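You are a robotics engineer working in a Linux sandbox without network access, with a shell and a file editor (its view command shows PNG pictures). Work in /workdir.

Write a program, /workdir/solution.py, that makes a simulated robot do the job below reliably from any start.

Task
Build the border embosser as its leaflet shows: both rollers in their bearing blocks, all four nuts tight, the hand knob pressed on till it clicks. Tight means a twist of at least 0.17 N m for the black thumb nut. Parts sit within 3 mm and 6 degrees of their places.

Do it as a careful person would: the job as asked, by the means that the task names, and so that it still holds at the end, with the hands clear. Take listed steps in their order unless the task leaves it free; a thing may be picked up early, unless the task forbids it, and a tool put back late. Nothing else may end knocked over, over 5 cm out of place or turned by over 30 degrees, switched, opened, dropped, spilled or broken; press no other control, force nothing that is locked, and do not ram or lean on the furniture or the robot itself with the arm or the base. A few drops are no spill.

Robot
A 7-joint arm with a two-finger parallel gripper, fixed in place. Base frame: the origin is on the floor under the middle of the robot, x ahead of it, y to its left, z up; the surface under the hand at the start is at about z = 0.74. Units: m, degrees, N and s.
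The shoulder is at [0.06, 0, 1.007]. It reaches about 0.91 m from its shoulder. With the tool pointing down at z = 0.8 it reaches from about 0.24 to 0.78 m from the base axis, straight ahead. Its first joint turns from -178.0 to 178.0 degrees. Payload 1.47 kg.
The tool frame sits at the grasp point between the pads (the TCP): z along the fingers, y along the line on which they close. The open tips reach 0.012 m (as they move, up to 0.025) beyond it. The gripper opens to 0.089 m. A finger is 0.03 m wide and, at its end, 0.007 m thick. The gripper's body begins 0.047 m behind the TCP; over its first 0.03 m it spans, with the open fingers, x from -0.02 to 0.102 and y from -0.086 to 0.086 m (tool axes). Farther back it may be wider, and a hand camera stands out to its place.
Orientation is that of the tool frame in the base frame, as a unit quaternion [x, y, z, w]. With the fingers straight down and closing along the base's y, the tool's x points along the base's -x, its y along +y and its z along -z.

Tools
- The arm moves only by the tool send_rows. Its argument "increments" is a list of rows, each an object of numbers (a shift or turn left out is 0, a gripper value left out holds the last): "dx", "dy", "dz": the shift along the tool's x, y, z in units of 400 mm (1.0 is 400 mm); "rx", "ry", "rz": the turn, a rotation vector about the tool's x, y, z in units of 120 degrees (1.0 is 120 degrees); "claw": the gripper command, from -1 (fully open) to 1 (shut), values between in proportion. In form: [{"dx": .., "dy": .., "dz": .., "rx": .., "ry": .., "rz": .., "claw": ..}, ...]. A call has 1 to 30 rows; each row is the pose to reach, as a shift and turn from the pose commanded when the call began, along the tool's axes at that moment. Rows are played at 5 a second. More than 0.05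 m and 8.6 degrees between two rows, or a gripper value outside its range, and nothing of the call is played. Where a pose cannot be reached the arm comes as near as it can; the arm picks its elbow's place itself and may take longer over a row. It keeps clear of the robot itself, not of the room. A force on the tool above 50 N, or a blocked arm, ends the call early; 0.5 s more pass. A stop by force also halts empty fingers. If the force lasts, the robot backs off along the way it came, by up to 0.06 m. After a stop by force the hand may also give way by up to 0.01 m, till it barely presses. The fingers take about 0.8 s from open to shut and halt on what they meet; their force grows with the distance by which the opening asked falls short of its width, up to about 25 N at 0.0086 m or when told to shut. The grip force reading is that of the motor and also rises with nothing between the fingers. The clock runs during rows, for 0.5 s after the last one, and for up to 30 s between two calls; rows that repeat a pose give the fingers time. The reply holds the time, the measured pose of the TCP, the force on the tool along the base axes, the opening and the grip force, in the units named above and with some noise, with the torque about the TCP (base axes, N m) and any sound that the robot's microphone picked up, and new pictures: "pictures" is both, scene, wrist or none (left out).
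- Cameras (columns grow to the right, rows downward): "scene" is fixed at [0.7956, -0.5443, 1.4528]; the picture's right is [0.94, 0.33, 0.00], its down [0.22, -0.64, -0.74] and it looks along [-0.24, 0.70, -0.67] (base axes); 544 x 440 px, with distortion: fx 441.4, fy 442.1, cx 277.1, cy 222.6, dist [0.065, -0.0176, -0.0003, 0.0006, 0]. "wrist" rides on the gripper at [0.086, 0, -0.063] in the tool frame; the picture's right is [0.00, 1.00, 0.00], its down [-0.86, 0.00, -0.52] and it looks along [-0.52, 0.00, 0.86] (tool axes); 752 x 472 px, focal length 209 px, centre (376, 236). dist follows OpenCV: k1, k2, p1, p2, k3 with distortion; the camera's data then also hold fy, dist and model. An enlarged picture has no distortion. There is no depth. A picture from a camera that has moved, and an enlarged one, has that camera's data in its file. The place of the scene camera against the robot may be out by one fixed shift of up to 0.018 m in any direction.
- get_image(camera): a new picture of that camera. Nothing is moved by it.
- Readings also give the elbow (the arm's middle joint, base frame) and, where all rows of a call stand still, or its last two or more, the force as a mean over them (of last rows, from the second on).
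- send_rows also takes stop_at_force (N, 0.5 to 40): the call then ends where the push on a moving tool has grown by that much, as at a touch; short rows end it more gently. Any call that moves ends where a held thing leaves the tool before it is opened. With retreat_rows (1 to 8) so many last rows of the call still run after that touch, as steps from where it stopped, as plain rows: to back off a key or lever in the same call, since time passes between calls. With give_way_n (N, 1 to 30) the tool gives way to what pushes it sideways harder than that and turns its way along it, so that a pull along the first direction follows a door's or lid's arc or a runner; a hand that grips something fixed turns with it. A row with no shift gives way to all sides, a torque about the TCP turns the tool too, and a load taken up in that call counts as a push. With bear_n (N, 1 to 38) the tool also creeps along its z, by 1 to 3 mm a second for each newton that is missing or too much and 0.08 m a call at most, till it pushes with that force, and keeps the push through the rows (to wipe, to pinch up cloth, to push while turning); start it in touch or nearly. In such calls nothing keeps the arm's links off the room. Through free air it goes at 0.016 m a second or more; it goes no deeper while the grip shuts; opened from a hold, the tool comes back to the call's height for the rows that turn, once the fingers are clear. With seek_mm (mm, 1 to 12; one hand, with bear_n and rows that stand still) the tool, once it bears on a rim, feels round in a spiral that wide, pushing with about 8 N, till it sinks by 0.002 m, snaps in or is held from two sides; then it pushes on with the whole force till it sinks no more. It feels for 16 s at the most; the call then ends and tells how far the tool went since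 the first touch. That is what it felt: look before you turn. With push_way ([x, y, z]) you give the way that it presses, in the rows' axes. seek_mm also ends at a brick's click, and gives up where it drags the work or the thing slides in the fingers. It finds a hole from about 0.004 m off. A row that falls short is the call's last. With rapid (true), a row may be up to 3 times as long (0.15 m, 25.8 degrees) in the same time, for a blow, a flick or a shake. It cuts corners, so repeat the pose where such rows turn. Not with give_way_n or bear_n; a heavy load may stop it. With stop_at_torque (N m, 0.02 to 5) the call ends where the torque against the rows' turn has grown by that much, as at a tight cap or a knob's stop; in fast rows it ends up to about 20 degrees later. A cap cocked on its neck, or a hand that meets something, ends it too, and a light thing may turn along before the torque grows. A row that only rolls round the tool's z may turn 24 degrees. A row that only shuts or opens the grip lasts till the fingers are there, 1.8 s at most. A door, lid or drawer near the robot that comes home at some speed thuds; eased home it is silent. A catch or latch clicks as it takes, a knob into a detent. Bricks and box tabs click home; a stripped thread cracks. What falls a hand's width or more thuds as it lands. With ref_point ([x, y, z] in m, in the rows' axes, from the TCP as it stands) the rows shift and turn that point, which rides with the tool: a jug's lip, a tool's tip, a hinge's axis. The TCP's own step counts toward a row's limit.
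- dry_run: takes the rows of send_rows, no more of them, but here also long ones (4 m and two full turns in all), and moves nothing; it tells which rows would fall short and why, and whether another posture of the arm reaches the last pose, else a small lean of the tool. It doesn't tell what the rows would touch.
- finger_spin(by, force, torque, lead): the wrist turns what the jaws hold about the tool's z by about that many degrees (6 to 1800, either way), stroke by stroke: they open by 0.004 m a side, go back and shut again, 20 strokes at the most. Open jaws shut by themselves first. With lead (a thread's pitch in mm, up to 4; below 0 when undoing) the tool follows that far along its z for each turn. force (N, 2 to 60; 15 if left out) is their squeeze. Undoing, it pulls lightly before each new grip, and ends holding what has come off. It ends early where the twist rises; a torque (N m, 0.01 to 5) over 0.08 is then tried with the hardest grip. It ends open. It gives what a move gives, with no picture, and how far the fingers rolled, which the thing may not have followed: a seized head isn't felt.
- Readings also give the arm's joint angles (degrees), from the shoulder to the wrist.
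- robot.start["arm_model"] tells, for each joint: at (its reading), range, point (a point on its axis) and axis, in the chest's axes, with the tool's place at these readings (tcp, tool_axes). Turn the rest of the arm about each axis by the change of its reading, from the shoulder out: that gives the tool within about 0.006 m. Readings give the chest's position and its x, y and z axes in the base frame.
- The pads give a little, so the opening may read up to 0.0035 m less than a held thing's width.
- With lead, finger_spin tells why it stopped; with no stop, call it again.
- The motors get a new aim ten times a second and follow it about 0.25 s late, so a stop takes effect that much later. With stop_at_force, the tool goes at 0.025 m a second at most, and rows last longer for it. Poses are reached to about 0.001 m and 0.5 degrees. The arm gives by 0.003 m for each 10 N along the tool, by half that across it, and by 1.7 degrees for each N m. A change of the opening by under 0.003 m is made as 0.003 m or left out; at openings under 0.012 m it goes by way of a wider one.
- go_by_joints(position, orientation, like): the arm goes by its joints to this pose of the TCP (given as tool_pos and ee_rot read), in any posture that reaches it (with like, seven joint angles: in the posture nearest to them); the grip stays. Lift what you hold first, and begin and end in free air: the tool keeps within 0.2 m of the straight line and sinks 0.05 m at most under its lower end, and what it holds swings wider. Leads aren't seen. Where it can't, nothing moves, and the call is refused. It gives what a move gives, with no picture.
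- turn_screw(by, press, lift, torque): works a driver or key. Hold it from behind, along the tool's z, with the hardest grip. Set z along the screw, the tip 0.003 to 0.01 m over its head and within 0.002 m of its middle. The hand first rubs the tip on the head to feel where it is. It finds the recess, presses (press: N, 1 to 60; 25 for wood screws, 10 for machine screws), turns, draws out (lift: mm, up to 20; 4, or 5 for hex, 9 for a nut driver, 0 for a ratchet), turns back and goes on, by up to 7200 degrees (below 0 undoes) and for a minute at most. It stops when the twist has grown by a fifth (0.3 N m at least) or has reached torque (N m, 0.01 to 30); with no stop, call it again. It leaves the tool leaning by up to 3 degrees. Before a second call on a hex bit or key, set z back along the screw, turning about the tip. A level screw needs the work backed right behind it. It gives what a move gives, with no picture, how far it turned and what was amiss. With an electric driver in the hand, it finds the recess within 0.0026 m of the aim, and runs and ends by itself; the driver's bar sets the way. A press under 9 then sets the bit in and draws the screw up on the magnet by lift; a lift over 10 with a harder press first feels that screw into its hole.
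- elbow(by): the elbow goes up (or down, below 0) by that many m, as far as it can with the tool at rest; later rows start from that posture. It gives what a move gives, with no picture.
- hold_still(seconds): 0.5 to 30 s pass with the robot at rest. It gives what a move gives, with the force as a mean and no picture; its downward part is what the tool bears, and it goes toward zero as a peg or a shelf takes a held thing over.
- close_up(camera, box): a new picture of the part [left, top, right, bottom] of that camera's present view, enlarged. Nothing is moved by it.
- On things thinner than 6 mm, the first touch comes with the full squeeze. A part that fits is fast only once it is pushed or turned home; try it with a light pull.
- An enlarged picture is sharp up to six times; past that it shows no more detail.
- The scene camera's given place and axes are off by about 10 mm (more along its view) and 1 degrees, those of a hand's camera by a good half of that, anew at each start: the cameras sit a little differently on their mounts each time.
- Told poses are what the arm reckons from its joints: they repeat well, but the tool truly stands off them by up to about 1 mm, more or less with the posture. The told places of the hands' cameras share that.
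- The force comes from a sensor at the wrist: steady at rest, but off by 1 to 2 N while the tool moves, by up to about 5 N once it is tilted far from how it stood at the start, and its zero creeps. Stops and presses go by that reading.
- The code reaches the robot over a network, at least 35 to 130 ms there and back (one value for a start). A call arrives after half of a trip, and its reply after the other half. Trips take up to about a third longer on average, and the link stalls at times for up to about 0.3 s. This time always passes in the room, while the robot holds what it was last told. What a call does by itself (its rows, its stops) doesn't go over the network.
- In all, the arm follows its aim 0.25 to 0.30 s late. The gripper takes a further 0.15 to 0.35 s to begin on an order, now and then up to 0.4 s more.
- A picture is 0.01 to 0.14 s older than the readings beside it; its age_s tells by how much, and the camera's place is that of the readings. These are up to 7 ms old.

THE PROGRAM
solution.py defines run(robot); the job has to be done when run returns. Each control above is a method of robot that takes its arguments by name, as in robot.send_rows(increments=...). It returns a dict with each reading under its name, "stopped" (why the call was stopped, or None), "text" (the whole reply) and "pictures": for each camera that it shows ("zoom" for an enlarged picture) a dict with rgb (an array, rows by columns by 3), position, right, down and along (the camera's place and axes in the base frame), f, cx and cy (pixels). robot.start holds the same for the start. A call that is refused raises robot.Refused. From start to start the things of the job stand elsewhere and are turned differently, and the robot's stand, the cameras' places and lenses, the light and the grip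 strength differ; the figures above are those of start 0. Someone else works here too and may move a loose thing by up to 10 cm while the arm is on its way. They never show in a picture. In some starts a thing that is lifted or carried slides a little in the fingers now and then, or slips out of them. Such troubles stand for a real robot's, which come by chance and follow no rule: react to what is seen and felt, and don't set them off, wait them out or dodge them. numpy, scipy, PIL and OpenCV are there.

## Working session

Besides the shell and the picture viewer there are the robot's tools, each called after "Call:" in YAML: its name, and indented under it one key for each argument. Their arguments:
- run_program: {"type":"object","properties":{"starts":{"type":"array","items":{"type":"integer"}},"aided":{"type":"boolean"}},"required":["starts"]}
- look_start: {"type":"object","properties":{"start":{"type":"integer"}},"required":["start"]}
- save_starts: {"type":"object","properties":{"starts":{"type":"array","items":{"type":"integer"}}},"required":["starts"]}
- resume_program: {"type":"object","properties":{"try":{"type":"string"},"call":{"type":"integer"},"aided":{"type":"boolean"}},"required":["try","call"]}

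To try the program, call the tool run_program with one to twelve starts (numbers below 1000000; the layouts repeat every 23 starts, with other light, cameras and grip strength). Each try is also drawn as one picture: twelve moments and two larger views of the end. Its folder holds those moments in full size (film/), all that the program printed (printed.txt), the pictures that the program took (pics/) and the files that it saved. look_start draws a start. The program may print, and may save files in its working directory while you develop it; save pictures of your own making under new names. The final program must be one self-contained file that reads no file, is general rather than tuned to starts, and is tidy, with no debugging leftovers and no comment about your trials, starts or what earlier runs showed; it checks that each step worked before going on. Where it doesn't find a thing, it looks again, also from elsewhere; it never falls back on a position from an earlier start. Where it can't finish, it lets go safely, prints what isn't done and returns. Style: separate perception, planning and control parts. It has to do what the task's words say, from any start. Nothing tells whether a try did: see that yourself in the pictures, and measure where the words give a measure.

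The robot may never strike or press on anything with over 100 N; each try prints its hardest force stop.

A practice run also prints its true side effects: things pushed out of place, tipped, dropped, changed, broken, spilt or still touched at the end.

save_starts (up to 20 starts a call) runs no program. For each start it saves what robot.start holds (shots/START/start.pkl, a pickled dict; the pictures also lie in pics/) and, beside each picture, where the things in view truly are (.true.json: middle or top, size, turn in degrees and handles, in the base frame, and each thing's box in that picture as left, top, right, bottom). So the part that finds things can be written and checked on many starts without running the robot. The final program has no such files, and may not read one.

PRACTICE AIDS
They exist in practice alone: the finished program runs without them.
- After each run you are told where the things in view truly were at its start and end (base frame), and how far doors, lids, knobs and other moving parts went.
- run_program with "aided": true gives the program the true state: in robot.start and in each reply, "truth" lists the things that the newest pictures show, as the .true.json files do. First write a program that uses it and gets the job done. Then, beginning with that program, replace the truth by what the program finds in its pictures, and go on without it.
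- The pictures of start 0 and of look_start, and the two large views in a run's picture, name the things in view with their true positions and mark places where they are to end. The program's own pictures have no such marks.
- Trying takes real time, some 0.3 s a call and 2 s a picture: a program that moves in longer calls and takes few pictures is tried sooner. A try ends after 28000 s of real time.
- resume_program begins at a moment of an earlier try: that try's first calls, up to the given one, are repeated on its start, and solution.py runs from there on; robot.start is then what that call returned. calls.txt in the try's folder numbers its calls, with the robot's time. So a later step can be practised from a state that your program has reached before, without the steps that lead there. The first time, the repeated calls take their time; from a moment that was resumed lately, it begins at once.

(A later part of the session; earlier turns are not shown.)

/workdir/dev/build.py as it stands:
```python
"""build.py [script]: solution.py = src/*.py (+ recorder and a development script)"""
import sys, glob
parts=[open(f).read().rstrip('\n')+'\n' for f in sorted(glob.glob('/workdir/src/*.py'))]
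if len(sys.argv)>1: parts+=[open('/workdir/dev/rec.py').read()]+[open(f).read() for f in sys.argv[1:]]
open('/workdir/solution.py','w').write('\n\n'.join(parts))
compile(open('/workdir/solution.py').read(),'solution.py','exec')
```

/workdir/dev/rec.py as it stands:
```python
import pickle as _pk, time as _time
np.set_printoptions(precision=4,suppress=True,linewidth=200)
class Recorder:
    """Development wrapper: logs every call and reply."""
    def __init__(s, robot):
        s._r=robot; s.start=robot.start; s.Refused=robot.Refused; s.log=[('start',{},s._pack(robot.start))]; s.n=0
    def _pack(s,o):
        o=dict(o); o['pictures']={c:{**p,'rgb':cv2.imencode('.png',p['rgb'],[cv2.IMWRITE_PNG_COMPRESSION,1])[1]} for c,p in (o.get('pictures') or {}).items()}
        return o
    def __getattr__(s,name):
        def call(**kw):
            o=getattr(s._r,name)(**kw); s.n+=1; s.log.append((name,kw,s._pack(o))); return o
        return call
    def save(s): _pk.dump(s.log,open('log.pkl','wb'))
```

```bash
cd /workdir && cat src/32_search.py src/34_calibration.py src/36_finder.py
```

```text
# ======================================================================================
# Perception, part 2: finding parts by their paint and outline
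# ======================================================================================
PAINTS = {  # ranges of hue, saturation and brightness, the last against the table's
    'red': ((-25, 20), (0.4, 1), (0.1, 9)), 'gold': ((26, 62), (0.4, 1), (0.1, 9)),
    'wood': ((18, 48), (0.25, 0.7), (0.35, 9)), 'teal': ((145, 200), (0.2, 1), (0.1, 9)),
    'blue': ((200, 250), (0.3, 1), (0.1, 9)), 'purple': ((250, 305), (0.25, 1), (0.1, 9)),
    'black': ((0, 360), (0, 0.4), (0, 0.55)), 'white': ((0, 360), (0, 0.35), (0.42, 9)),
    'silver': ((0, 360), (0, 0.25), (0.33, 9)), 'table': ((0, 360), (0, 0.25), (0.62, 9)),
    'mat': ((85, 185), (0.07, 0.2), (0.12, 0.65))}


def white_point(view):
    """The colour of the light, taken from the bright parts of a wide picture."""
    pixels = view.rgb.reshape(-1, 3).astype(np.float32)
    pixels = pixels[pixels.max(1) < 250]
    return np.median(pixels[pixels.sum(1) >= np.percentile(pixels.sum(1), 75)], axis=0)


def paint_mask(view, paint):
    if paint not in view.masks:
        hue, saturation, value = cv2.split(view.colours)
        (first, last), (palest, purest), (darkest, brightest) = PAINTS[paint]
        mask = (((hue - first) % 360 <= last - first) & (saturation >= palest) & (saturation <= purest)
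                & (value >= darkest) & (value <= brightest))
        view.masks[paint] = mask if paint == 'mat' else mask & ~paint_mask(view, 'mat')
    return view.masks[paint]


def paint_share(view, kind, T, others=()):
    """How many points on the part's painted faces show in the view, and how many of them in its paint."""
    points = kind.shape.skin[::max(1, len(kind.shape.skin) // 150)]
    points = kind.shape.centre + (points - kind.shape.centre) * 0.9
    eye = carry(inv(T), view.eye)
    along, painted = kind.shape.first_hit(eye, points - eye)
    hits = carry(T, (eye + (points - eye) * np.minimum(along, 9)[:, None])[painted & (along < 9)])
    u, v = view.project(hits[view.inside(view.project(hits)) & view.unscreened(hits, others)]).round().astype(int).T
    return len(u), paint_mask(view, kind.paint)[v, u].sum()


class EdgeChart:
    """For every pixel of a view and each of eight directions, how near an edge of that direction runs."""
    DIRECTIONS = 8

    def __init__(self, view, pixel_size, tolerance):
        self.view, self.scale = view, min(1.0, 2.5 * pixel_size / tolerance)
        tones = cv2.resize(view.tones, None, fx=self.scale, fy=self.scale, interpolation=cv2.INTER_AREA)
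        gx, gy = (cv2.Scharr(tones, cv2.CV_32F, k, 1 - k) / 32 for k in (1, 0))
        xx, xy, yy = (gx * gx).mean(2), (gx * gy).mean(2), (gy * gy).mean(2)
        power, across = np.hypot(xx - yy, 2 * xy), 0.5 * np.arctan2(2 * xy, xx - yy)
        strength = power / (power + 0.05 ** 2)
        width = 2 * int(round(0.6 * tolerance * self.scale / pixel_size)) + 1
        disc = cv2.getStructuringElement(cv2.MORPH_ELLIPSE, (width, width))
        layers = [strength * np.sin(across - k * np.pi / self.DIRECTIONS) ** 16 for k in range(self.DIRECTIONS)]
        near = np.array([cv2.GaussianBlur(cv2.dilate(layer, disc), (0, 0), 0.8) for layer in layers])
        self.layers = near - 0.5 * np.roll(near, self.DIRECTIONS // 2, axis=0)
        self.layers[:, [0, -1], :] = self.layers[:, :, [0, -1]] = 0.1

    def scores(self, places, points, tangents):
        """The mean nearness of edges to the points (with their tangents) when they are shifted to each place."""
        view, (_, rows, columns) = self.view, self.layers.shape
        anchor = points + places.mean(0)
        along = view.project(anchor + MM * tangents) - view.project(anchor)
        layer = np.round(np.arctan2(along[:, 1], along[:, 0]) * self.DIRECTIONS / np.pi).astype(int) % self.DIRECTIONS
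        a, b = carry(inv(view.camera), places).astype(np.float32), (points @ view.camera[:3, :3]).astype(np.float32)
        zoom = np.float32(view.f * self.scale) / np.maximum(a[:, 2:] + b[:, 2], 0.01)
        u, v = (np.clip((a[:, k:k + 1] + b[:, k]) * zoom + np.float32((view.middle[k] + 0.5) * self.scale), 0, size - 1)
                .astype(np.int32) for k, size in enumerate((columns, rows)))
        return self.layers.ravel()[(layer * rows + v) * columns + u].mean(1)


@functools.lru_cache(maxsize=None)
def rest_poses(kind, rest, tolerance):
    """The different ways to turn a part that has its rest-th direction up, standing at the origin."""
    return kind.restings(kind.rests[rest], np.zeros(3), min(20.0, np.degrees(1.5 * tolerance / kind.shape.radius)))


@functools.lru_cache(maxsize=None)
def sketch(shape, direction):
    """A sparse contour of the shape as it shows from a direction, given as three whole numbers."""
    points, tangents = shape.contour(shape.centre + 0.35 * unit(np.array(direction) + 0.01))
    chosen = np.linspace(0, len(points) - 1, min(len(points), 80)).astype(int)
    return points[chosen], tangents[chosen]


def propose(view, kind, rests, level, allowed, count, tolerance=2.5 * MM):
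    """The best (score, pose) pairs for a part lying at that level, in places (n x 3) that allowed lets through."""
    corners = view.on_level(lattice((0, 0), view.size - 1, 1e4), level)
    corners = np.clip(corners, view.eye - 0.7, view.eye + 0.7)
    places = lattice(np.r_[corners.min(0)[:2], level], np.r_[corners.max(0)[:2], level], tolerance)
    middles = places + Z * min(kind.shape.high - kind.shape.low) / 2
    keep = view.inside(view.project(middles)) & allowed(places)
    places, middles = places[keep], middles[keep]
    if not len(places):
        return []
    pixel_size = view.pixel_size(middles.mean(0))
    painted = cv2.blur(paint_mask(view, kind.paint).astype(np.float32), (int(12 * MM / pixel_size) | 1,) * 2)
    chart = EdgeChart(view, pixel_size, tolerance)
    window = (int(1.2 * kind.shape.radius * chart.scale / pixel_size) | 1,) * 2
    busy = cv2.blur((chart.layers.max(0) > 0.45).astype(np.float32), window)
    u, v = view.project(middles).astype(int).T
    keep = (painted[v, u] > 0.45) & (busy[(v * chart.scale).astype(int), (u * chart.scale).astype(int)] > 0.05)
    places = places[keep][view.unscreened(middles[keep])]
    cells = np.unique(np.floor(places[:, :2] / 0.1), axis=0, return_inverse=True)[1].ravel()
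    found = []
    for cell in np.unique(cells):
        here = places[cells == cell]
        for T in (T for rest in rests for T in rest_poses(kind, rest, tolerance)):
            towards_eye = T[:3, :3].T @ unit(view.eye - here.mean(0))
            points, tangents = sketch(kind.shape, tuple(np.round(5 * towards_eye).astype(int)))
            points, tangents = carry(T, points), tangents @ T[:3, :3].T
            likely = here[np.argsort(-chart.scores(here, points[::4], tangents[::4]))[:100]]
            scores = chart.scores(likely, points, tangents)
            for _ in range(min(count, 4)):
                best = scores.argmax()
                found.append((scores[best], shift(likely[best]) @ T))
                scores = np.where(np.linalg.norm(likely - likely[best], axis=1) < 12 * MM, -1, scores)
    return leading(kind, found, count)


def scan(view, shape, T, within, swivel, tolerance=2.5 * MM):
    """Where the upright shape shows best, up to that far from T and turned by up to swivel degrees."""
    places = T[:3, 3] + lattice((-within, -within, 0), (within, within, 0), tolerance)
    chart = EdgeChart(view, view.pixel_size(T[:3, 3]), tolerance)
    points, tangents = shape.contour(carry(inv(T), view.eye))
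    chosen = np.linspace(0, len(points) - 1, 200).astype(int)
    found = []
    for yaw in np.arange(-swivel, swivel + 1, 2):
        R = (turn(Z, yaw) @ T)[:3, :3]
        p, t = points[chosen] @ R.T, tangents[chosen] @ R.T
        likely = places[np.argsort(-chart.scores(places, p[::5], t[::5]))[:100]]
        scores = chart.scores(likely, p, t)
        found.append((scores.max(), pose(R, likely[scores.argmax()])))
    return max(found, key=lambda guess: guess[0])[1]


def leading(kind, guesses, count):
    """Of (score, pose) pairs, those for the count best places: at each the best, and other turns that come near it."""
    groups = []
    for score, T in sorted(guesses, key=lambda guess: -guess[0])[:100 * count]:
        group = next((g for g in groups if np.linalg.norm(kind.middle(T) - kind.middle(g[0][1])) < 14 * MM), None)
        if group is None:
            groups.append([(score, T)])
        elif len(group) < 3 and score > 0.82 * group[0][0] and all(kind.apart(T, other)[1] > 35 for _, other in group):
            group.append((score, T))
    return [guess for group in groups[:count] for guess in group]
# ======================================================================================
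# Perception, part 3: how the camera sits on the hand, and where the leaflet stands
# ======================================================================================
@dataclass
class Mounting:
    told: np.ndarray                                               # the reported camera in the tool frame
    error: np.ndarray = field(default_factory=lambda: np.eye(4))   # the true camera in the reported one's frame
    offset: np.ndarray = field(default_factory=lambda: np.zeros(3))  # of camera reports against tool readings

    def camera_at(self, tool):
        return tool @ self.told @ self.error

    def correct(self, view):
        view.camera = shift(-self.offset) @ view.told @ self.error
        return view

    def calibrate(self, views, fits, height):
        """Finds the mounting from fits of one level thing, at that height, seen with the hand turned in several ways.

        Returns the thing's pose.
        """
        def place(x):
            return shift(x[6], x[7], height) @ turn(Z, x[8]) @ twist(np.r_[0, 0, 0, x[9:], 0])

        def misfit(x):
            misses = [weight @ untwist(inv(place(x)) @ shift(-self.offset) @ view.told @ twist(x[:6]) @ seen)
                      for view, seen, weight in zip(views, seen_from_camera, weights)]
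            return np.concatenate(misses + [x[:3] / (10 * MM), x[3:6] / np.radians(0.7), x[9:] / np.radians(0.15)])

        design = np.vstack([np.c_[v.tool[:3, :3], np.eye(3, 2)] for v in views])
        solution = np.linalg.lstsq(design, np.concatenate([v.told[:3, 3] - v.tool[:3, 3] for v in views]))[0]
        self.told = pose(mean_rotation([inv(v.tool) @ v.told for v in views]), solution[:3])
        self.offset = np.r_[solution[3:], 0]
        seen_from_camera = [inv(view.camera) @ fit.pose for view, fit in zip(views, fits)]
        arm_spread = np.diag([0.4 * MM] * 3 + [np.radians(0.05)] * 3) ** 2
        weights = [np.linalg.inv(np.linalg.cholesky(fit.spread + arm_spread)) for fit in fits]
        first = fits[0].pose
        guess = np.r_[np.zeros(6), first[:2, 3], heading(first[:3, 0]), 0, 0]
        x = least_squares(misfit, guess, loss='soft_l1', f_scale=2).x
        self.error = twist(x[:6])
        return place(x)


def triangulate_features(first, second):
    """Points in space for the printed detail that both views show."""
    sift = cv2.SIFT_create(contrastThreshold=0.015)
    (keys_a, codes_a), (keys_b, codes_b) = (sift.detectAndCompute(v.rgb, None) for v in (first, second))
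    if min(len(keys_a), len(keys_b)) < 10:
        return np.zeros((0, 3))
    pairs = [m for m, n in cv2.BFMatcher().knnMatch(codes_a, codes_b, k=2) if m.distance < 0.8 * n.distance]
    a = unit(first.rays(np.reshape([keys_a[m.queryIdx].pt for m in pairs], (-1, 2))))
    b = unit(second.rays(np.reshape([keys_b[m.trainIdx].pt for m in pairs], (-1, 2))))
    normal, baseline = np.cross(a, b), second.eye - first.eye
    depth = (np.cross(baseline, b) * normal).sum(1) / ((normal ** 2).sum(1) + 1e-12)
    meet = (np.abs(unit(normal) @ baseline) < 4 * MM) & (depth > 0.15) & (depth < 1.0)
    return (first.eye + a * depth[:, None])[meet]


def find_leaflet(views, table):
    """The pose of the upright, printed leaflet that the two views show, or None."""
    points = triangulate_features(*views)
    points = points[points[:, 2] > table + 0.025]
    if len(points) < 25:
        return None
    trios = points[np.random.default_rng(0).integers(len(points), size=(400, 3))]
    normals = unit(np.cross(trios[:, 1] - trios[:, 0], trios[:, 2] - trios[:, 0]))
    near = np.abs(np.einsum('tpk,tk->tp', points - trios[:, :1], normals)) < 5 * MM
    upright = (np.abs(normals[:, 2]) < 0.9) & (np.linalg.norm(normals, axis=1) > 0.5)
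    points = points[near[(near.sum(1) * upright).argmax()]]
    points = points[(np.linalg.norm(points - points[:, None], axis=2) < 0.08).sum(1) > 3]
    if len(points) < 20:
        return None
    groups = connected_components(np.linalg.norm(points - points[:, None], axis=2) < 0.1)[1]
    points = points[groups == np.bincount(groups).argmax()]
    normal = np.linalg.svd(points - points.mean(0), full_matrices=False)[2][2]
    normal = normal * np.sign(normal[2])
    along = unit(np.cross(Z, normal))
    T = pose(np.array([along, np.cross(normal, along), normal]).T, points.mean(0))
    T = T @ shift(np.percentile(carry(inv(T), points)[:, 0], [1, 99]).mean(), (table - T[2, 3]) / T[2, 1], 0)
    fits = [fit_shape(views, LEAFLET, T @ shift_mm(x, 0, 0), 8 * MM, slack=(10 * MM, 1.5)) for x in (-20, 0, 20)]
    return max(fits, key=lambda fit: fit.support).pose
# ======================================================================================
# Perception, part 4: telling the true parts from what only looks like them
# ======================================================================================
DOUBTFUL, LIKELY, CERTAIN = 0.25, 0.5, 0.7


@dataclass(eq=False)
class Part:
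    """A loose part, where it was last seen, and how well the pictures bore that out."""
    kind: Kind
    pose: np.ndarray
    belief: float = 1.0
    way_out: np.ndarray = None  # for one that is stuck on its guides: the shift that frees it, in the base's frame

    @property
    def body(self):
        return self.kind.shape, self.pose

    @property
    def middle(self):
        return self.kind.middle(self.pose)

    @property
    def points(self):
        return carry(self.pose, self.kind.shape.skin)

    def overlaps(self, other):
        if np.linalg.norm(self.middle - other.middle) > self.kind.shape.radius + other.kind.shape.radius:
            return False
        return any((b.kind.shape.distance(carry(inv(b.pose), a.points)) < 0.5 * MM).mean() > 0.15
                   for a, b in ((self, other), (other, self)))


def weigh(views, kind, fit, others=()):
    """The part as fitted, believed in as far as both its edges and its paint show."""
    seen, painted = np.sum([paint_share(view, kind, fit.pose, others) for view in views], axis=0)
    return Part(kind, fit.pose, fit.support * min(1.0, painted / (0.75 * seen + 1)) * min(1.0, fit.share / 0.5))


def best_fit(views, kind, starts, others, reach=3.5 * MM, slack=(8 * MM, 12)):
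    fits = [fit_shape(views, kind.shape, T, reach, others, slack) for T in starts]
    return max((weigh(views, kind, fit, others) for fit in fits), key=lambda part: part.belief)


def likeliest_turn(views, part, others):
    """The part as it is, or turned in a look-alike way that fits its holes and notches clearly better."""
    kind = part.kind
    if part.belief < DOUBTFUL or not kind.look_alikes:
        return part
    same, *turned = (fit_shape(views, kind.shape, part.pose @ T, 1.5 * MM, others, (1.5 * MM, 2))
                     for T in [np.eye(4)] + kind.look_alikes)
    best = max(turned, key=lambda fit: fit.evidence)
    return weigh(views, kind, best, others) if best.evidence > same.evidence + 4 else part


def examine(views, kind, guess, eye, others=()):
    """Fits the part near a guess that was made from eye, trying other depths and, if in doubt, other tilts."""
    middle = kind.middle(guess)
    views = [v for v in views if v.inside(v.project(middle), 0)]
    if not views:
        return Part(kind, guess, 0.0)
    part = best_fit(views, kind, [shift(unit(eye - middle) * depth * MM) @ guess for depth in (-5, 1, 7)], others)
    if DOUBTFUL < part.belief < CERTAIN:
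        tilt = min(25.0, np.degrees(6 * MM / kind.shape.radius) + 5)
        tilted = [turn(axis, s * tilt, part.middle) @ part.pose for axis in (X, Y) for s in SIDES]
        part = max(part, best_fit(views, kind, tilted, others), key=lambda part: part.belief)
    part = likeliest_turn(views, part, others)
    return Part(kind, kind.levelled(part.pose), part.belief)


def find_parts(views, kind, count, rests, level, allowed, others=()):
    """The parts of the kind that the views may show, of which about count are expected, the likeliest first."""
    guesses = [(score, T, view) for view in views for score, T in propose(view, kind, rests, level, allowed, count + 1)]
    found = []
    for score, T, view in sorted(guesses, key=lambda guess: -guess[0]):
        sure = without_overlaps([part for part in found if part.belief > CERTAIN])
        same = [part for part in sure if part.overlaps(Part(kind, T))]
        if score > (0.3 if len(sure) < count else 0.45) and not any(kind.apart(T, p.pose)[1] < 35 for p in same):
            found.append(examine(views, kind, T, view.eye, others))
    return without_overlaps(found)


def without_overlaps(parts):
    kept = []
    for part in sorted(parts, key=lambda part: -part.belief):
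        if not any(part.overlaps(other) for other in kept):
            kept.append(part)
    return kept


def chart_paint(views, paint, places, others=()):
    """For each of the places, in how many views it shows, and in how many of them in that paint."""
    shows, painted = np.zeros((2, len(places)), int)
    for view in views:
        pixels = view.project(places)
        seen = np.flatnonzero(view.inside(pixels))
        seen = seen[view.unscreened(places[seen], others)]
        u, v = pixels[seen].round().astype(int).T
        shows[seen] += 1
        painted[seen] += paint_mask(view, paint)[v, u]
    return shows, painted


def find_mat(views, middle, level, others):
    """The corners (4 x 2) of the dark mat around the middle, or None."""
    flat = lattice(middle[:2] - 0.6, middle[:2] + 0.6, 6 * MM)
    places = np.c_[flat, np.full(len(flat), level)]
    shows, bare = chart_paint(views, 'table', places, others)
    dark = (2 * bare <= shows) & (chart_paint(views, 'table', places)[0] > 0)
    dark = dark.astype(np.uint8).reshape(len(np.unique(flat[:, 0])), -1)
    dark = cv2.morphologyEx(dark, cv2.MORPH_OPEN, cv2.getStructuringElement(cv2.MORPH_ELLIPSE, (9, 9)))
    labels = cv2.connectedComponents(dark)[1].ravel()
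    if not labels.any():
        return None
    return cv2.boxPoints(cv2.minAreaRect(flat[labels == np.bincount(labels)[1:].argmax() + 1].astype(np.float32)))


def find_rests(views, outline, level, others):
    """Points on the wooden rests and chocks, which stand up to that level on the mat."""
    flat = lattice(outline.min(0), outline.max(0), 3 * MM)
    places = np.c_[flat, np.full(len(flat), level)]
    shows, wooden = chart_paint(views, 'wood', places, others)
    return places[2 * wooden > shows]
```

```bash
cd /workdir && cat src/50_kinematics.py src/55_planning.py src/57_grasping.py
```

```text
# ======================================================================================
# Planning, part 1: what the arm can reach
# ======================================================================================
TOOL_DOWN = pose(np.diag([-1.0, 1.0, -1.0]))


def within_reach(places):
    """Which places on the table are not plainly too far off."""
    return np.hypot(*places[:, :2].T) < 1.0


def tool_pose(position, facing, approach=-Z):
    """The tool pointing along approach, with its camera looking towards the heading facing."""
    return shift(position) @ swing(-Z, approach) @ turn(Z, facing) @ TOOL_DOWN


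def facing_of(T):
    """The heading that tool_pose takes for this pose (or for each of a stack of poses)."""
    x, z = T[..., :3, 0], T[..., :3, 2]
    return heading(-x - z * x[..., 2:] / (1.000001 - z[..., 2:]))


def straight(start, end, most_shift, most_turn):
    """Evenly spaced poses after start, up to end."""
    distance, angle = gap(start, end)
    count = int(max(1, np.ceil(distance / most_shift), np.ceil(angle / most_turn)))
    return [start @ twist(untwist(inv(start) @ end) * k / count) for k in range(1, count + 1)]


def viewpoint(mount, eye, facing, lean):
    """The tool pose that has the camera at eye. lean tips the fingers towards the camera's side."""
    T = turn(Z, facing) @ turn(Y, lean) @ TOOL_DOWN
    return shift(eye - (T @ mount)[:3, 3]) @ T


class Kinematics:
    ROLL_LIMIT, LEAN_LIMIT = 140.0, 72.0

    def __init__(self, start):
        model, chest = start['arm_model'], np.array(start['chest position'])
        self.home, self.limits = np.array(model['at']), np.array(model['range'])
        self.points, self.axes = np.array(model['point']) + chest, unit(np.array(model['axis']))
        self.tool = pose(Rotation.from_matrix(np.array(model['tool_axes']).T).as_matrix(), model['tcp'] + chest)
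        self.shoulder, elbow, wrist = self.points[[1, 3, 5]]
        self.span = np.linalg.norm(elbow - self.shoulder) + np.linalg.norm(wrist - elbow)
        in_tool = carry(inv(self.tool), wrist)
        self.wrist_back, self.wrist_aside = -in_tool[2], np.hypot(*in_tool[:2])

    def bearing(self, T):
        return heading(T[..., :3, 3] - self.shoulder)

    def roll(self, T):
        """About the angle of the last joint for this pose, with the elbow up."""
        return wrap(self.bearing(T) - facing_of(T) - 180)

    def spare_reach(self, T):
        """How much farther the arm could stretch at this pose."""
        x, y, z = np.einsum('...ji,...j->i...', T[..., :3, :3], self.shoulder - T[..., :3, 3])
        return self.span - np.hypot(np.hypot(x, y) - self.wrist_aside, z + self.wrist_back)

    def strain(self, T):
        """How awkward the pose (or each of a stack of poses) is for the arm; inf where it is out of reach."""
        lean = np.degrees(np.arccos(np.clip(-T[..., 2, 2], -1, 1)))
        roll, spare = np.abs(self.roll(T)), self.spare_reach(T)
        strain = 0.5 * lean + 0.04 * roll + 0.3 * np.maximum(roll - 105, 0) + 0.4 * np.maximum(45 - spare / MM, 0)
        return np.where((lean < self.LEAN_LIMIT) & (roll < self.ROLL_LIMIT) & (spare > 8 * MM), strain, np.inf)

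    def forward(self, joints):
        """The tool's pose, and the Jacobian of its shift and turn in the base frame."""
        turns = Rotation.from_rotvec(self.axes * (joints - self.home)[:, None], degrees=True).as_matrix()
        T, points, axes = np.eye(4), [], []
        for R, point, axis in zip(turns, self.points, self.axes):
            points.append(carry(T, point))
            axes.append(T[:3, :3] @ axis)
            T = T @ pose(R, point - R @ point)
        T = T @ self.tool
        return T, np.c_[np.cross(axes, T[:3, 3] - np.array(points)), axes].T

    def solve(self, T):
        """Joint angles for the pose with the elbow up, or None."""
        joints = np.array([self.bearing(T), 20, 0, 100, 0, 70, self.roll(T)])
        ease = np.array([1, 1, 0.3, 1, 1, 1, 1])
        for _ in range(40):
            now, jacobian = self.forward(joints)
            miss = np.r_[T[:3, 3] - now[:3, 3], Rotation.from_matrix(T[:3, :3] @ now[:3, :3].T).as_rotvec()]
            if np.abs(miss).max() < 2e-4:
                return joints
            damped = (jacobian * ease) @ jacobian.T + 1e-5 * np.eye(6)
            step = np.degrees(ease * (jacobian.T @ np.linalg.solve(damped, miss)))
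            joints = joints + step * min(1, 20 / np.abs(step).max())
        return None

    def reaches(self, T):
        joints = self.solve(T) if np.isfinite(self.strain(T)) else None
        return (joints is not None and (joints > self.limits[:, 0] + 10).all()
                and (joints < self.limits[:, 1] - 10).all() and joints[5] > 8)

    def crossing(self, start, end, most_shift, most_turn):
        """Poses from start to end, eased at both, that roll the wrist through its middle and not past its stops."""
        def between(k):
            position = start[:3, 3] * (1 - k) + end[:3, 3] * k
            roll = self.roll(start) * (1 - k) + self.roll(end) * k
            approach = start[:3, 2] * (1 - k) + end[:3, 2] * k
            return tool_pose(position, self.bearing(shift(position)) - roll - 180, approach)

        for count in itertools.count(1):
            k = np.arange(count + 1) / count
            path = [between(s) for s in 0.5 * k + 0.5 * k * k * (3 - 2 * k)]
            steps = np.array([gap(a, b) for a, b in zip(path, path[1:])])
            if steps[:, 0].max() < most_shift and steps[:, 1].max() < most_turn:
                return path[1:]
# ======================================================================================
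# Planning, part 2: keeping clear
# ======================================================================================
TALLEST_PART = 55 * MM  # a loose part may have been moved, so longer ways pass above any of them


@functools.lru_cache(maxsize=256)
def hand_body(opening, shut=None):
    """The hand as boxes (n x 2 x 3) in the tool frame; with shut, all that it sweeps on closing that far."""
    wide, narrow = (np.array([(s.low, s.high) for s in finger_solids(width) + PALM_SOLIDS + CAMERA_SOLIDS])
                    for width in (opening, opening if shut is None else shut))
    return np.stack([np.minimum(wide, narrow)[:, 0], np.maximum(wide, narrow)[:, 1]], axis=1)


def extents(body, direction):
    """How far the boxes reach against and along a direction."""
    ends = body * direction
    return ends.min(1).sum(1).min(), ends.max(1).sum(1).max()


@dataclass
class Obstacles:
    """Points on all that the hand has to miss, over a level floor."""
    points: np.ndarray
    floor: float = -np.inf

    def shortfall(self, body, T, margin, way=-Z):
        """How far before T the body, coming along way, would get within margin of something (0 or less: it doesn't)."""
        lowest = T[2, 3] + extents(body, T[2, :3])[0]
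        under_floor = self.floor + max(min(margin, MM), margin - 2 * MM) - lowest
        points, ray = carry(inv(T), self.points[self.points[:, 2] > lowest - 0.03 - margin]), T[:3, :3].T @ way
        for across in swing(Z, ray)[:3, :2].T:
            low, high = extents(body, across)
            points = points[np.abs(points @ across - (low + high) / 2) < (high - low) / 2 + 2 * margin]
        ray = np.where(np.abs(ray) < 1e-9, 1e-9, ray)
        a, b = (body[:, 0] - margin - points[:, None]) / ray, (body[:, 1] + margin - points[:, None]) / ray
        first, last = np.maximum(a, b).min(2), np.minimum(a, b).max(2)
        return max(first[first > last].max(initial=-0.03), under_floor / max(-way[2], 0.01))


def plan_route(kinematics, obstacles, body, start, end):
    """Poses from start to end, a row apart: up, over all that is in the way, and down."""
    across = [start] + kinematics.crossing(start, end, 0.04, 7.5)
    heights = np.array([T[2, 3] + obstacles.shortfall(body, T, 0.018) for T in across])
    if np.linalg.norm((end - start)[:2, 3]) > 0.04:
        heights = np.maximum(heights, [obstacles.floor + TALLEST_PART - extents(body, T[2, :3])[0] for T in across])
    heights[[0, -1]] = np.maximum(heights[[0, -1]], [start[2, 3], end[2, 3]])
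    heights = np.maximum(heights, np.maximum(np.r_[heights[1:], 0], np.r_[0, heights[:-1]]))
    heights = np.maximum(heights, min(start[2, 3], end[2, 3]))
    rows_apart = np.abs(np.subtract.outer(*[np.arange(len(across))] * 2))
    heights = (heights - 0.022 * rows_apart).max(1)
    across = [shift(0, 0, height - T[2, 3]) @ T for height, T in zip(heights, across)]
    rise = straight(start, across[0], 0.025, 7.5) if across[0][2, 3] > start[2, 3] + MM else []
    return rise + across[1:] + straight(across[-1], end, 0.025, 7.5) + [end]


def plan_vantage(kinematics, obstacles, mount, eye, facing=None):
    """A free pose in reach that has the camera looking down from as near to eye as can be, or None."""
    outward = carry(turn(Z, kinematics.bearing(shift(eye))), X)
    facings = [heading(-outward)] if facing is None else [facing, heading(-outward)]
    for pull, rise, facing in sorted(itertools.product(np.arange(-0.12, 0.31, 0.03), (0, 0.05, 0.1), facings),
                                     key=lambda option: abs(option[0]) + 1.5 * option[1]):
        T = viewpoint(mount, eye - pull * outward + rise * Z, facing, 25)
        if kinematics.reaches(T) and obstacles.shortfall(hand_body(FULL_OPENING), T, 0.025) <= 0:
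            return T
    return None
# ======================================================================================
# Planning, part 3: how to take a part so that it can also be put where it belongs
# ======================================================================================
STAND_OFF = 40 * MM
PAD_SPOTS = [(0, 8, 0), (0, 5, 4), (0, 3, 10), (-8, 8, 6), (8, 8, 6), (-8, 5, 10), (8, 5, 10),
             (-11, 8, 14), (11, 8, 14), (-11, 3, 20), (11, 3, 20)]  # mm off the pad's middle, mm from its tip, cost
CLEARANCES = [(6, 3, 0), (4, 1.5, 12), (3, 0.3, 30)]                # mm beside the part, mm to other things, cost
RELEASE_GAP, LAY_FALL = 3.5 * MM, 18 * MM


@dataclass(eq=False)
class Grasp:
    """The tool's pose in the frame of a part that it holds."""
    kind: Kind
    tool: np.ndarray
    width: float
    cost: float

    def opening(self, gap):
        return min(self.width + 2 * gap, FULL_OPENING)

    def fingertips(self):
        corner = np.array([15 * MM, self.width / 2 + 7.5 * MM, 0])
        return carry(self.tool, lattice(-corner, corner, 1) + fingertip_reach(self.width) * Z)

    def clears_part(self):
        body = hand_body(self.opening(6 * MM), self.width + 3 * MM)
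        return Obstacles(self.kind.shape.skin).shortfall(body, self.tool, 1.2 * MM, self.tool[:3, 2]) <= 0


@functools.lru_cache(maxsize=None)
def grasps_of(kind):
    grasps = []
    for hold, side, lean in itertools.product(kind.holds, SIDES, range(-180, 180, 10)):
        y, z = side * hold.across, carry(turn(hold.across, lean), -X if hold.across @ Z else -Z)
        at_hold = pose(np.array([np.cross(y, z), y, z]).T, hold.point)
        grasps += [Grasp(kind, at_hold @ shift(-aside * MM, 0, depth * MM - fingertip_reach(hold.width)),
                         hold.width, hold.cost + cost) for aside, depth, cost in PAD_SPOTS]
    return grasps


@dataclass
class Goal:
    """Poses that would all do for a part, the way in which it comes to them, and how far short it may be let go."""
    poses: list
    way: np.ndarray
    fall: float
    lead_in: np.ndarray = field(default_factory=lambda: 30 * MM * Z)  # from the goal to where the part arrives first

    def fall_from(self, obstacles, grasp, tool):
        """How far short of the tool pose the hand has to let go, and what that costs; inf where it is too far."""
        body = hand_body(grasp.opening(RELEASE_GAP), grasp.width)
        for margin, cost in ((3 * MM, 0), (1.5 * MM, 15)):
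            fall = max(0.0, obstacles.shortfall(body, tool, margin, self.way))
            if fall <= self.fall:
                return fall, cost + 0.6 * fall / MM
        return np.inf, np.inf


@dataclass
class Transfer:
    """A way to move a part from where it lies (start) to a goal (end), with one grasp."""
    grasp: Grasp
    start: np.ndarray
    opening: float
    end: np.ndarray
    cost: float

    @property
    def pick(self):
        return self.start @ self.grasp.tool


def room_to_pick(obstacles, grasp, tool):
    """The opening with which the hand gets to the tool pose, and what that costs; inf where it does not."""
    for gap, margin, cost in CLEARANCES:
        body = hand_body(grasp.opening(gap * MM), grasp.width)
        if (obstacles.shortfall(body, tool, margin * MM, tool[:3, 2]) <= 0
                and obstacles.shortfall(body, tool @ shift(-STAND_OFF * Z), margin * MM) <= 0):
            return grasp.opening(gap * MM), cost
    return None, np.inf


def lowest_fingertip(grasps, poses):
    """How low the fingertips come, for each grasp (rows) of a part at each of the poses (columns)."""
    tips = np.array([grasp.fingertips for grasp in grasps])
    return (tips @ poses[:, 2, :3].T).min(1) + poses[:, 2, 3]


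def plan_transfer(kinematics, obstacles, part, goal, failed=()):
    """The easiest transfer of the part to the goal, or None. It shuns the tool poses at which picking has failed."""
    def cheapest(poses, strains, grasp, budget, room):
        best = (None, None, np.inf)
        for k in np.argsort(strains):
            if strains[k] >= min(budget, best[2]):
                break
            detail, cost = room(obstacles, grasp, poses[k] @ grasp.tool)
            if strains[k] + cost < best[2] and kinematics.reaches(poses[k] @ grasp.tool):
                best = (poses[k], detail, strains[k] + cost)
        return best

    grasps = grasps_of(part.kind)
    tools, costs = np.array([g.tool for g in grasps])[:, None], np.array([g.cost for g in grasps])
    starts, ends = part.pose @ np.array(part.kind.equivalents(15)), np.array(goal.poses)
    at_start, at_end = (np.maximum(kinematics.strain(poses @ tools), kinematics.strain(shift(beyond) @ poses @ tools))
                        for poses, beyond in ((starts, STAND_OFF * Z), (ends, goal.lead_in)))
    at_start[lowest_fingertip(grasps, starts) < obstacles.floor] = np.inf
    at_end[lowest_fingertip(grasps, ends) < obstacles.floor - goal.fall] = np.inf
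    for tool in failed:
        unlike = np.abs(starts @ tools - tool)
        at_start += 40 * ((unlike[..., :3, :3].max((2, 3)) < 0.25) & (unlike[..., 3].max(2) < 10 * MM))
    least = costs + at_start.min(1) + at_end.min(1)
    best, limit = None, np.inf
    for k in np.argsort(least):
        grasp = grasps[k]
        if least[k] >= limit:
            break
        if not grasp.clears_part:
            continue
        start, opening, pick = cheapest(starts, at_start[k], grasp, limit - grasp.cost - at_end[k].min(), room_to_pick)
        if start is None:
            continue
        end, _, place = cheapest(ends, at_end[k], grasp, limit - grasp.cost - pick, goal.fall_from)
        if grasp.cost + pick + place < limit:
            best = Transfer(grasp, start, opening, end, grasp.cost + pick + place)
            limit = best.cost - 1
    return best


def can_be_lifted(kinematics, obstacles, part):
    return plan_transfer(kinematics, obstacles, part, Goal([shift(STAND_OFF * Z) @ part.pose], -Z, 0)) is not None


def stopovers(kinematics, obstacles, kind, places, goal):
    """Yields goals on the places (lists of poses): first those from which one grasp gets to the goal, then any."""
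    def leading_on(poses):
        onward = [transfer for T in poses if (transfer := plan_transfer(kinematics, obstacles, Part(kind, T), goal))]
        return [transfer.start for transfer in onward if transfer.cost < min(other.cost for other in onward) + 20]

    for poses in filter(None, itertools.chain(map(leading_on, places), places)):
        yield Goal([T @ E for T in poses for E in kind.equivalents(30)], -Z, LAY_FALL)


def plan_nudge(kinematics, obstacles, part, allowed):
    """The tool poses between which the shut fingers push a hemmed-in part to where it can be lifted, or None."""
    def room(offset):
        return part.kind.shape.distance(carry(inv(part.pose), obstacles.points - offset)).min()

    body, least_room = hand_body(0), min(room(0), 2 * MM) - MM
    tips = np.r_[part.middle[:2], max(obstacles.floor, part.kind.bottom(part.pose)) + 3 * MM]
    outward = carry(turn(Z, heading(tips)), X)
    for distance, angle in itertools.product((20 * MM, 45 * MM, 90 * MM), range(0, 360, 30)):
        way = carry(turn(Z, angle), X)
        stages = lattice([0], [distance], 5 * MM) * way
        moved = Part(part.kind, shift(stages[-1]) @ part.pose)
        if not allowed(moved.middle) or min(map(room, stages)) < least_room:
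            continue
        for lean, roll in itertools.product((0, 0.5), (90, -90, 0, 180)):
            at_part = tool_pose(tips + 8 * MM * lean * Z, angle + roll, lean * outward - Z)
            at_part = at_part @ shift(-fingertip_reach(0) * Z)
            start = shift(-way * Obstacles(part.points).shortfall(body, at_part, 2 * MM, way)) @ at_part
            push = [shift(offset) @ start for offset in stages]
            if (all(map(kinematics.reaches, (push[0], push[-1])))
                    and all(obstacles.shortfall(body, T, MM) <= 0 for T in push)):
                if can_be_lifted(kinematics, obstacles, moved):
                    return push[0], push[-1]
                break
    return None
```

```bash
cd /workdir && python3 dev/build.py dev/trace.py && cat dev/brief.sh && df -h /workdir | tail -1 && du -sh runs
```

```text
#!/bin/bash
# brief.sh RUN: only what is unusual in a trace
python3 - "$@" <<'P'
import sys,re
for run in sys.argv[1:]:
    print('==',run); L=open(f'/workdir/runs/{run}/trace.txt').read().split('\n'); step=''
    for l in L:
        if 'STEP' in l: step=l.split('STEP')[1].split()[0]; continue
        keep=False
        if re.search(r'!!|SEEK|go_round|lay_down|stock|thud|crack|Traceback|Error|survey|seat None|again None',l): keep=True
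        m=re.search(r'cost (\d+)',l)
        if m and int(m[1])>55: keep=True
        m=re.search(r"(look_again|seat) \('([\d.]+)', '\[(.*?)\] \[(.*?)\]",l)
        if m:
            p=[abs(float(x)) for x in m[3].split()]; a=[abs(float(x)) for x in m[4].split()]
            if float(m[2])<0.68 or max(a)>3 or (max(p)>3 if m[1]=='look_again' else max(p[:2])>1.2 or (p[2]>1.8 and int(step) not in range(14,18))): keep=True
        m=re.search(r'in hand \[.*?\] \[(.*?)\] \[(.*?)\] ([\d.]+)',l)
        if m and (float(m[3])<0.68 or max(abs(float(x)) for x in m[2].split())>1.8 or max(abs(float(x)) for x in m[1].split())>2.5): keep=True
        m=re.search(r' base \[(.*?)\] \[(.*?)\] ([\d.]+)',l)
        if m and (float(m[3])<0.6 or max(abs(float(x)) for x in m[1].split())>1.6): keep=True
        if 'stop:' in l and 'changed by as much' not in l and 'rose to the torque' not in l and 'snap' not in l: keep=True
        m=re.search(r'stop:.* F \[(.*?)\]',l)
        if m and max(abs(float(x)) for x in m[1].split())>6: keep=True
        if keep: print('s'+step,re.sub(r'np.float64\((\d+\.\d{0,4})\d*\)',r'\1',re.sub(r' +',' ',l))[:210])
P
/dev/vda        252G  5.1G   77G   7% /
3.7G	runs
```

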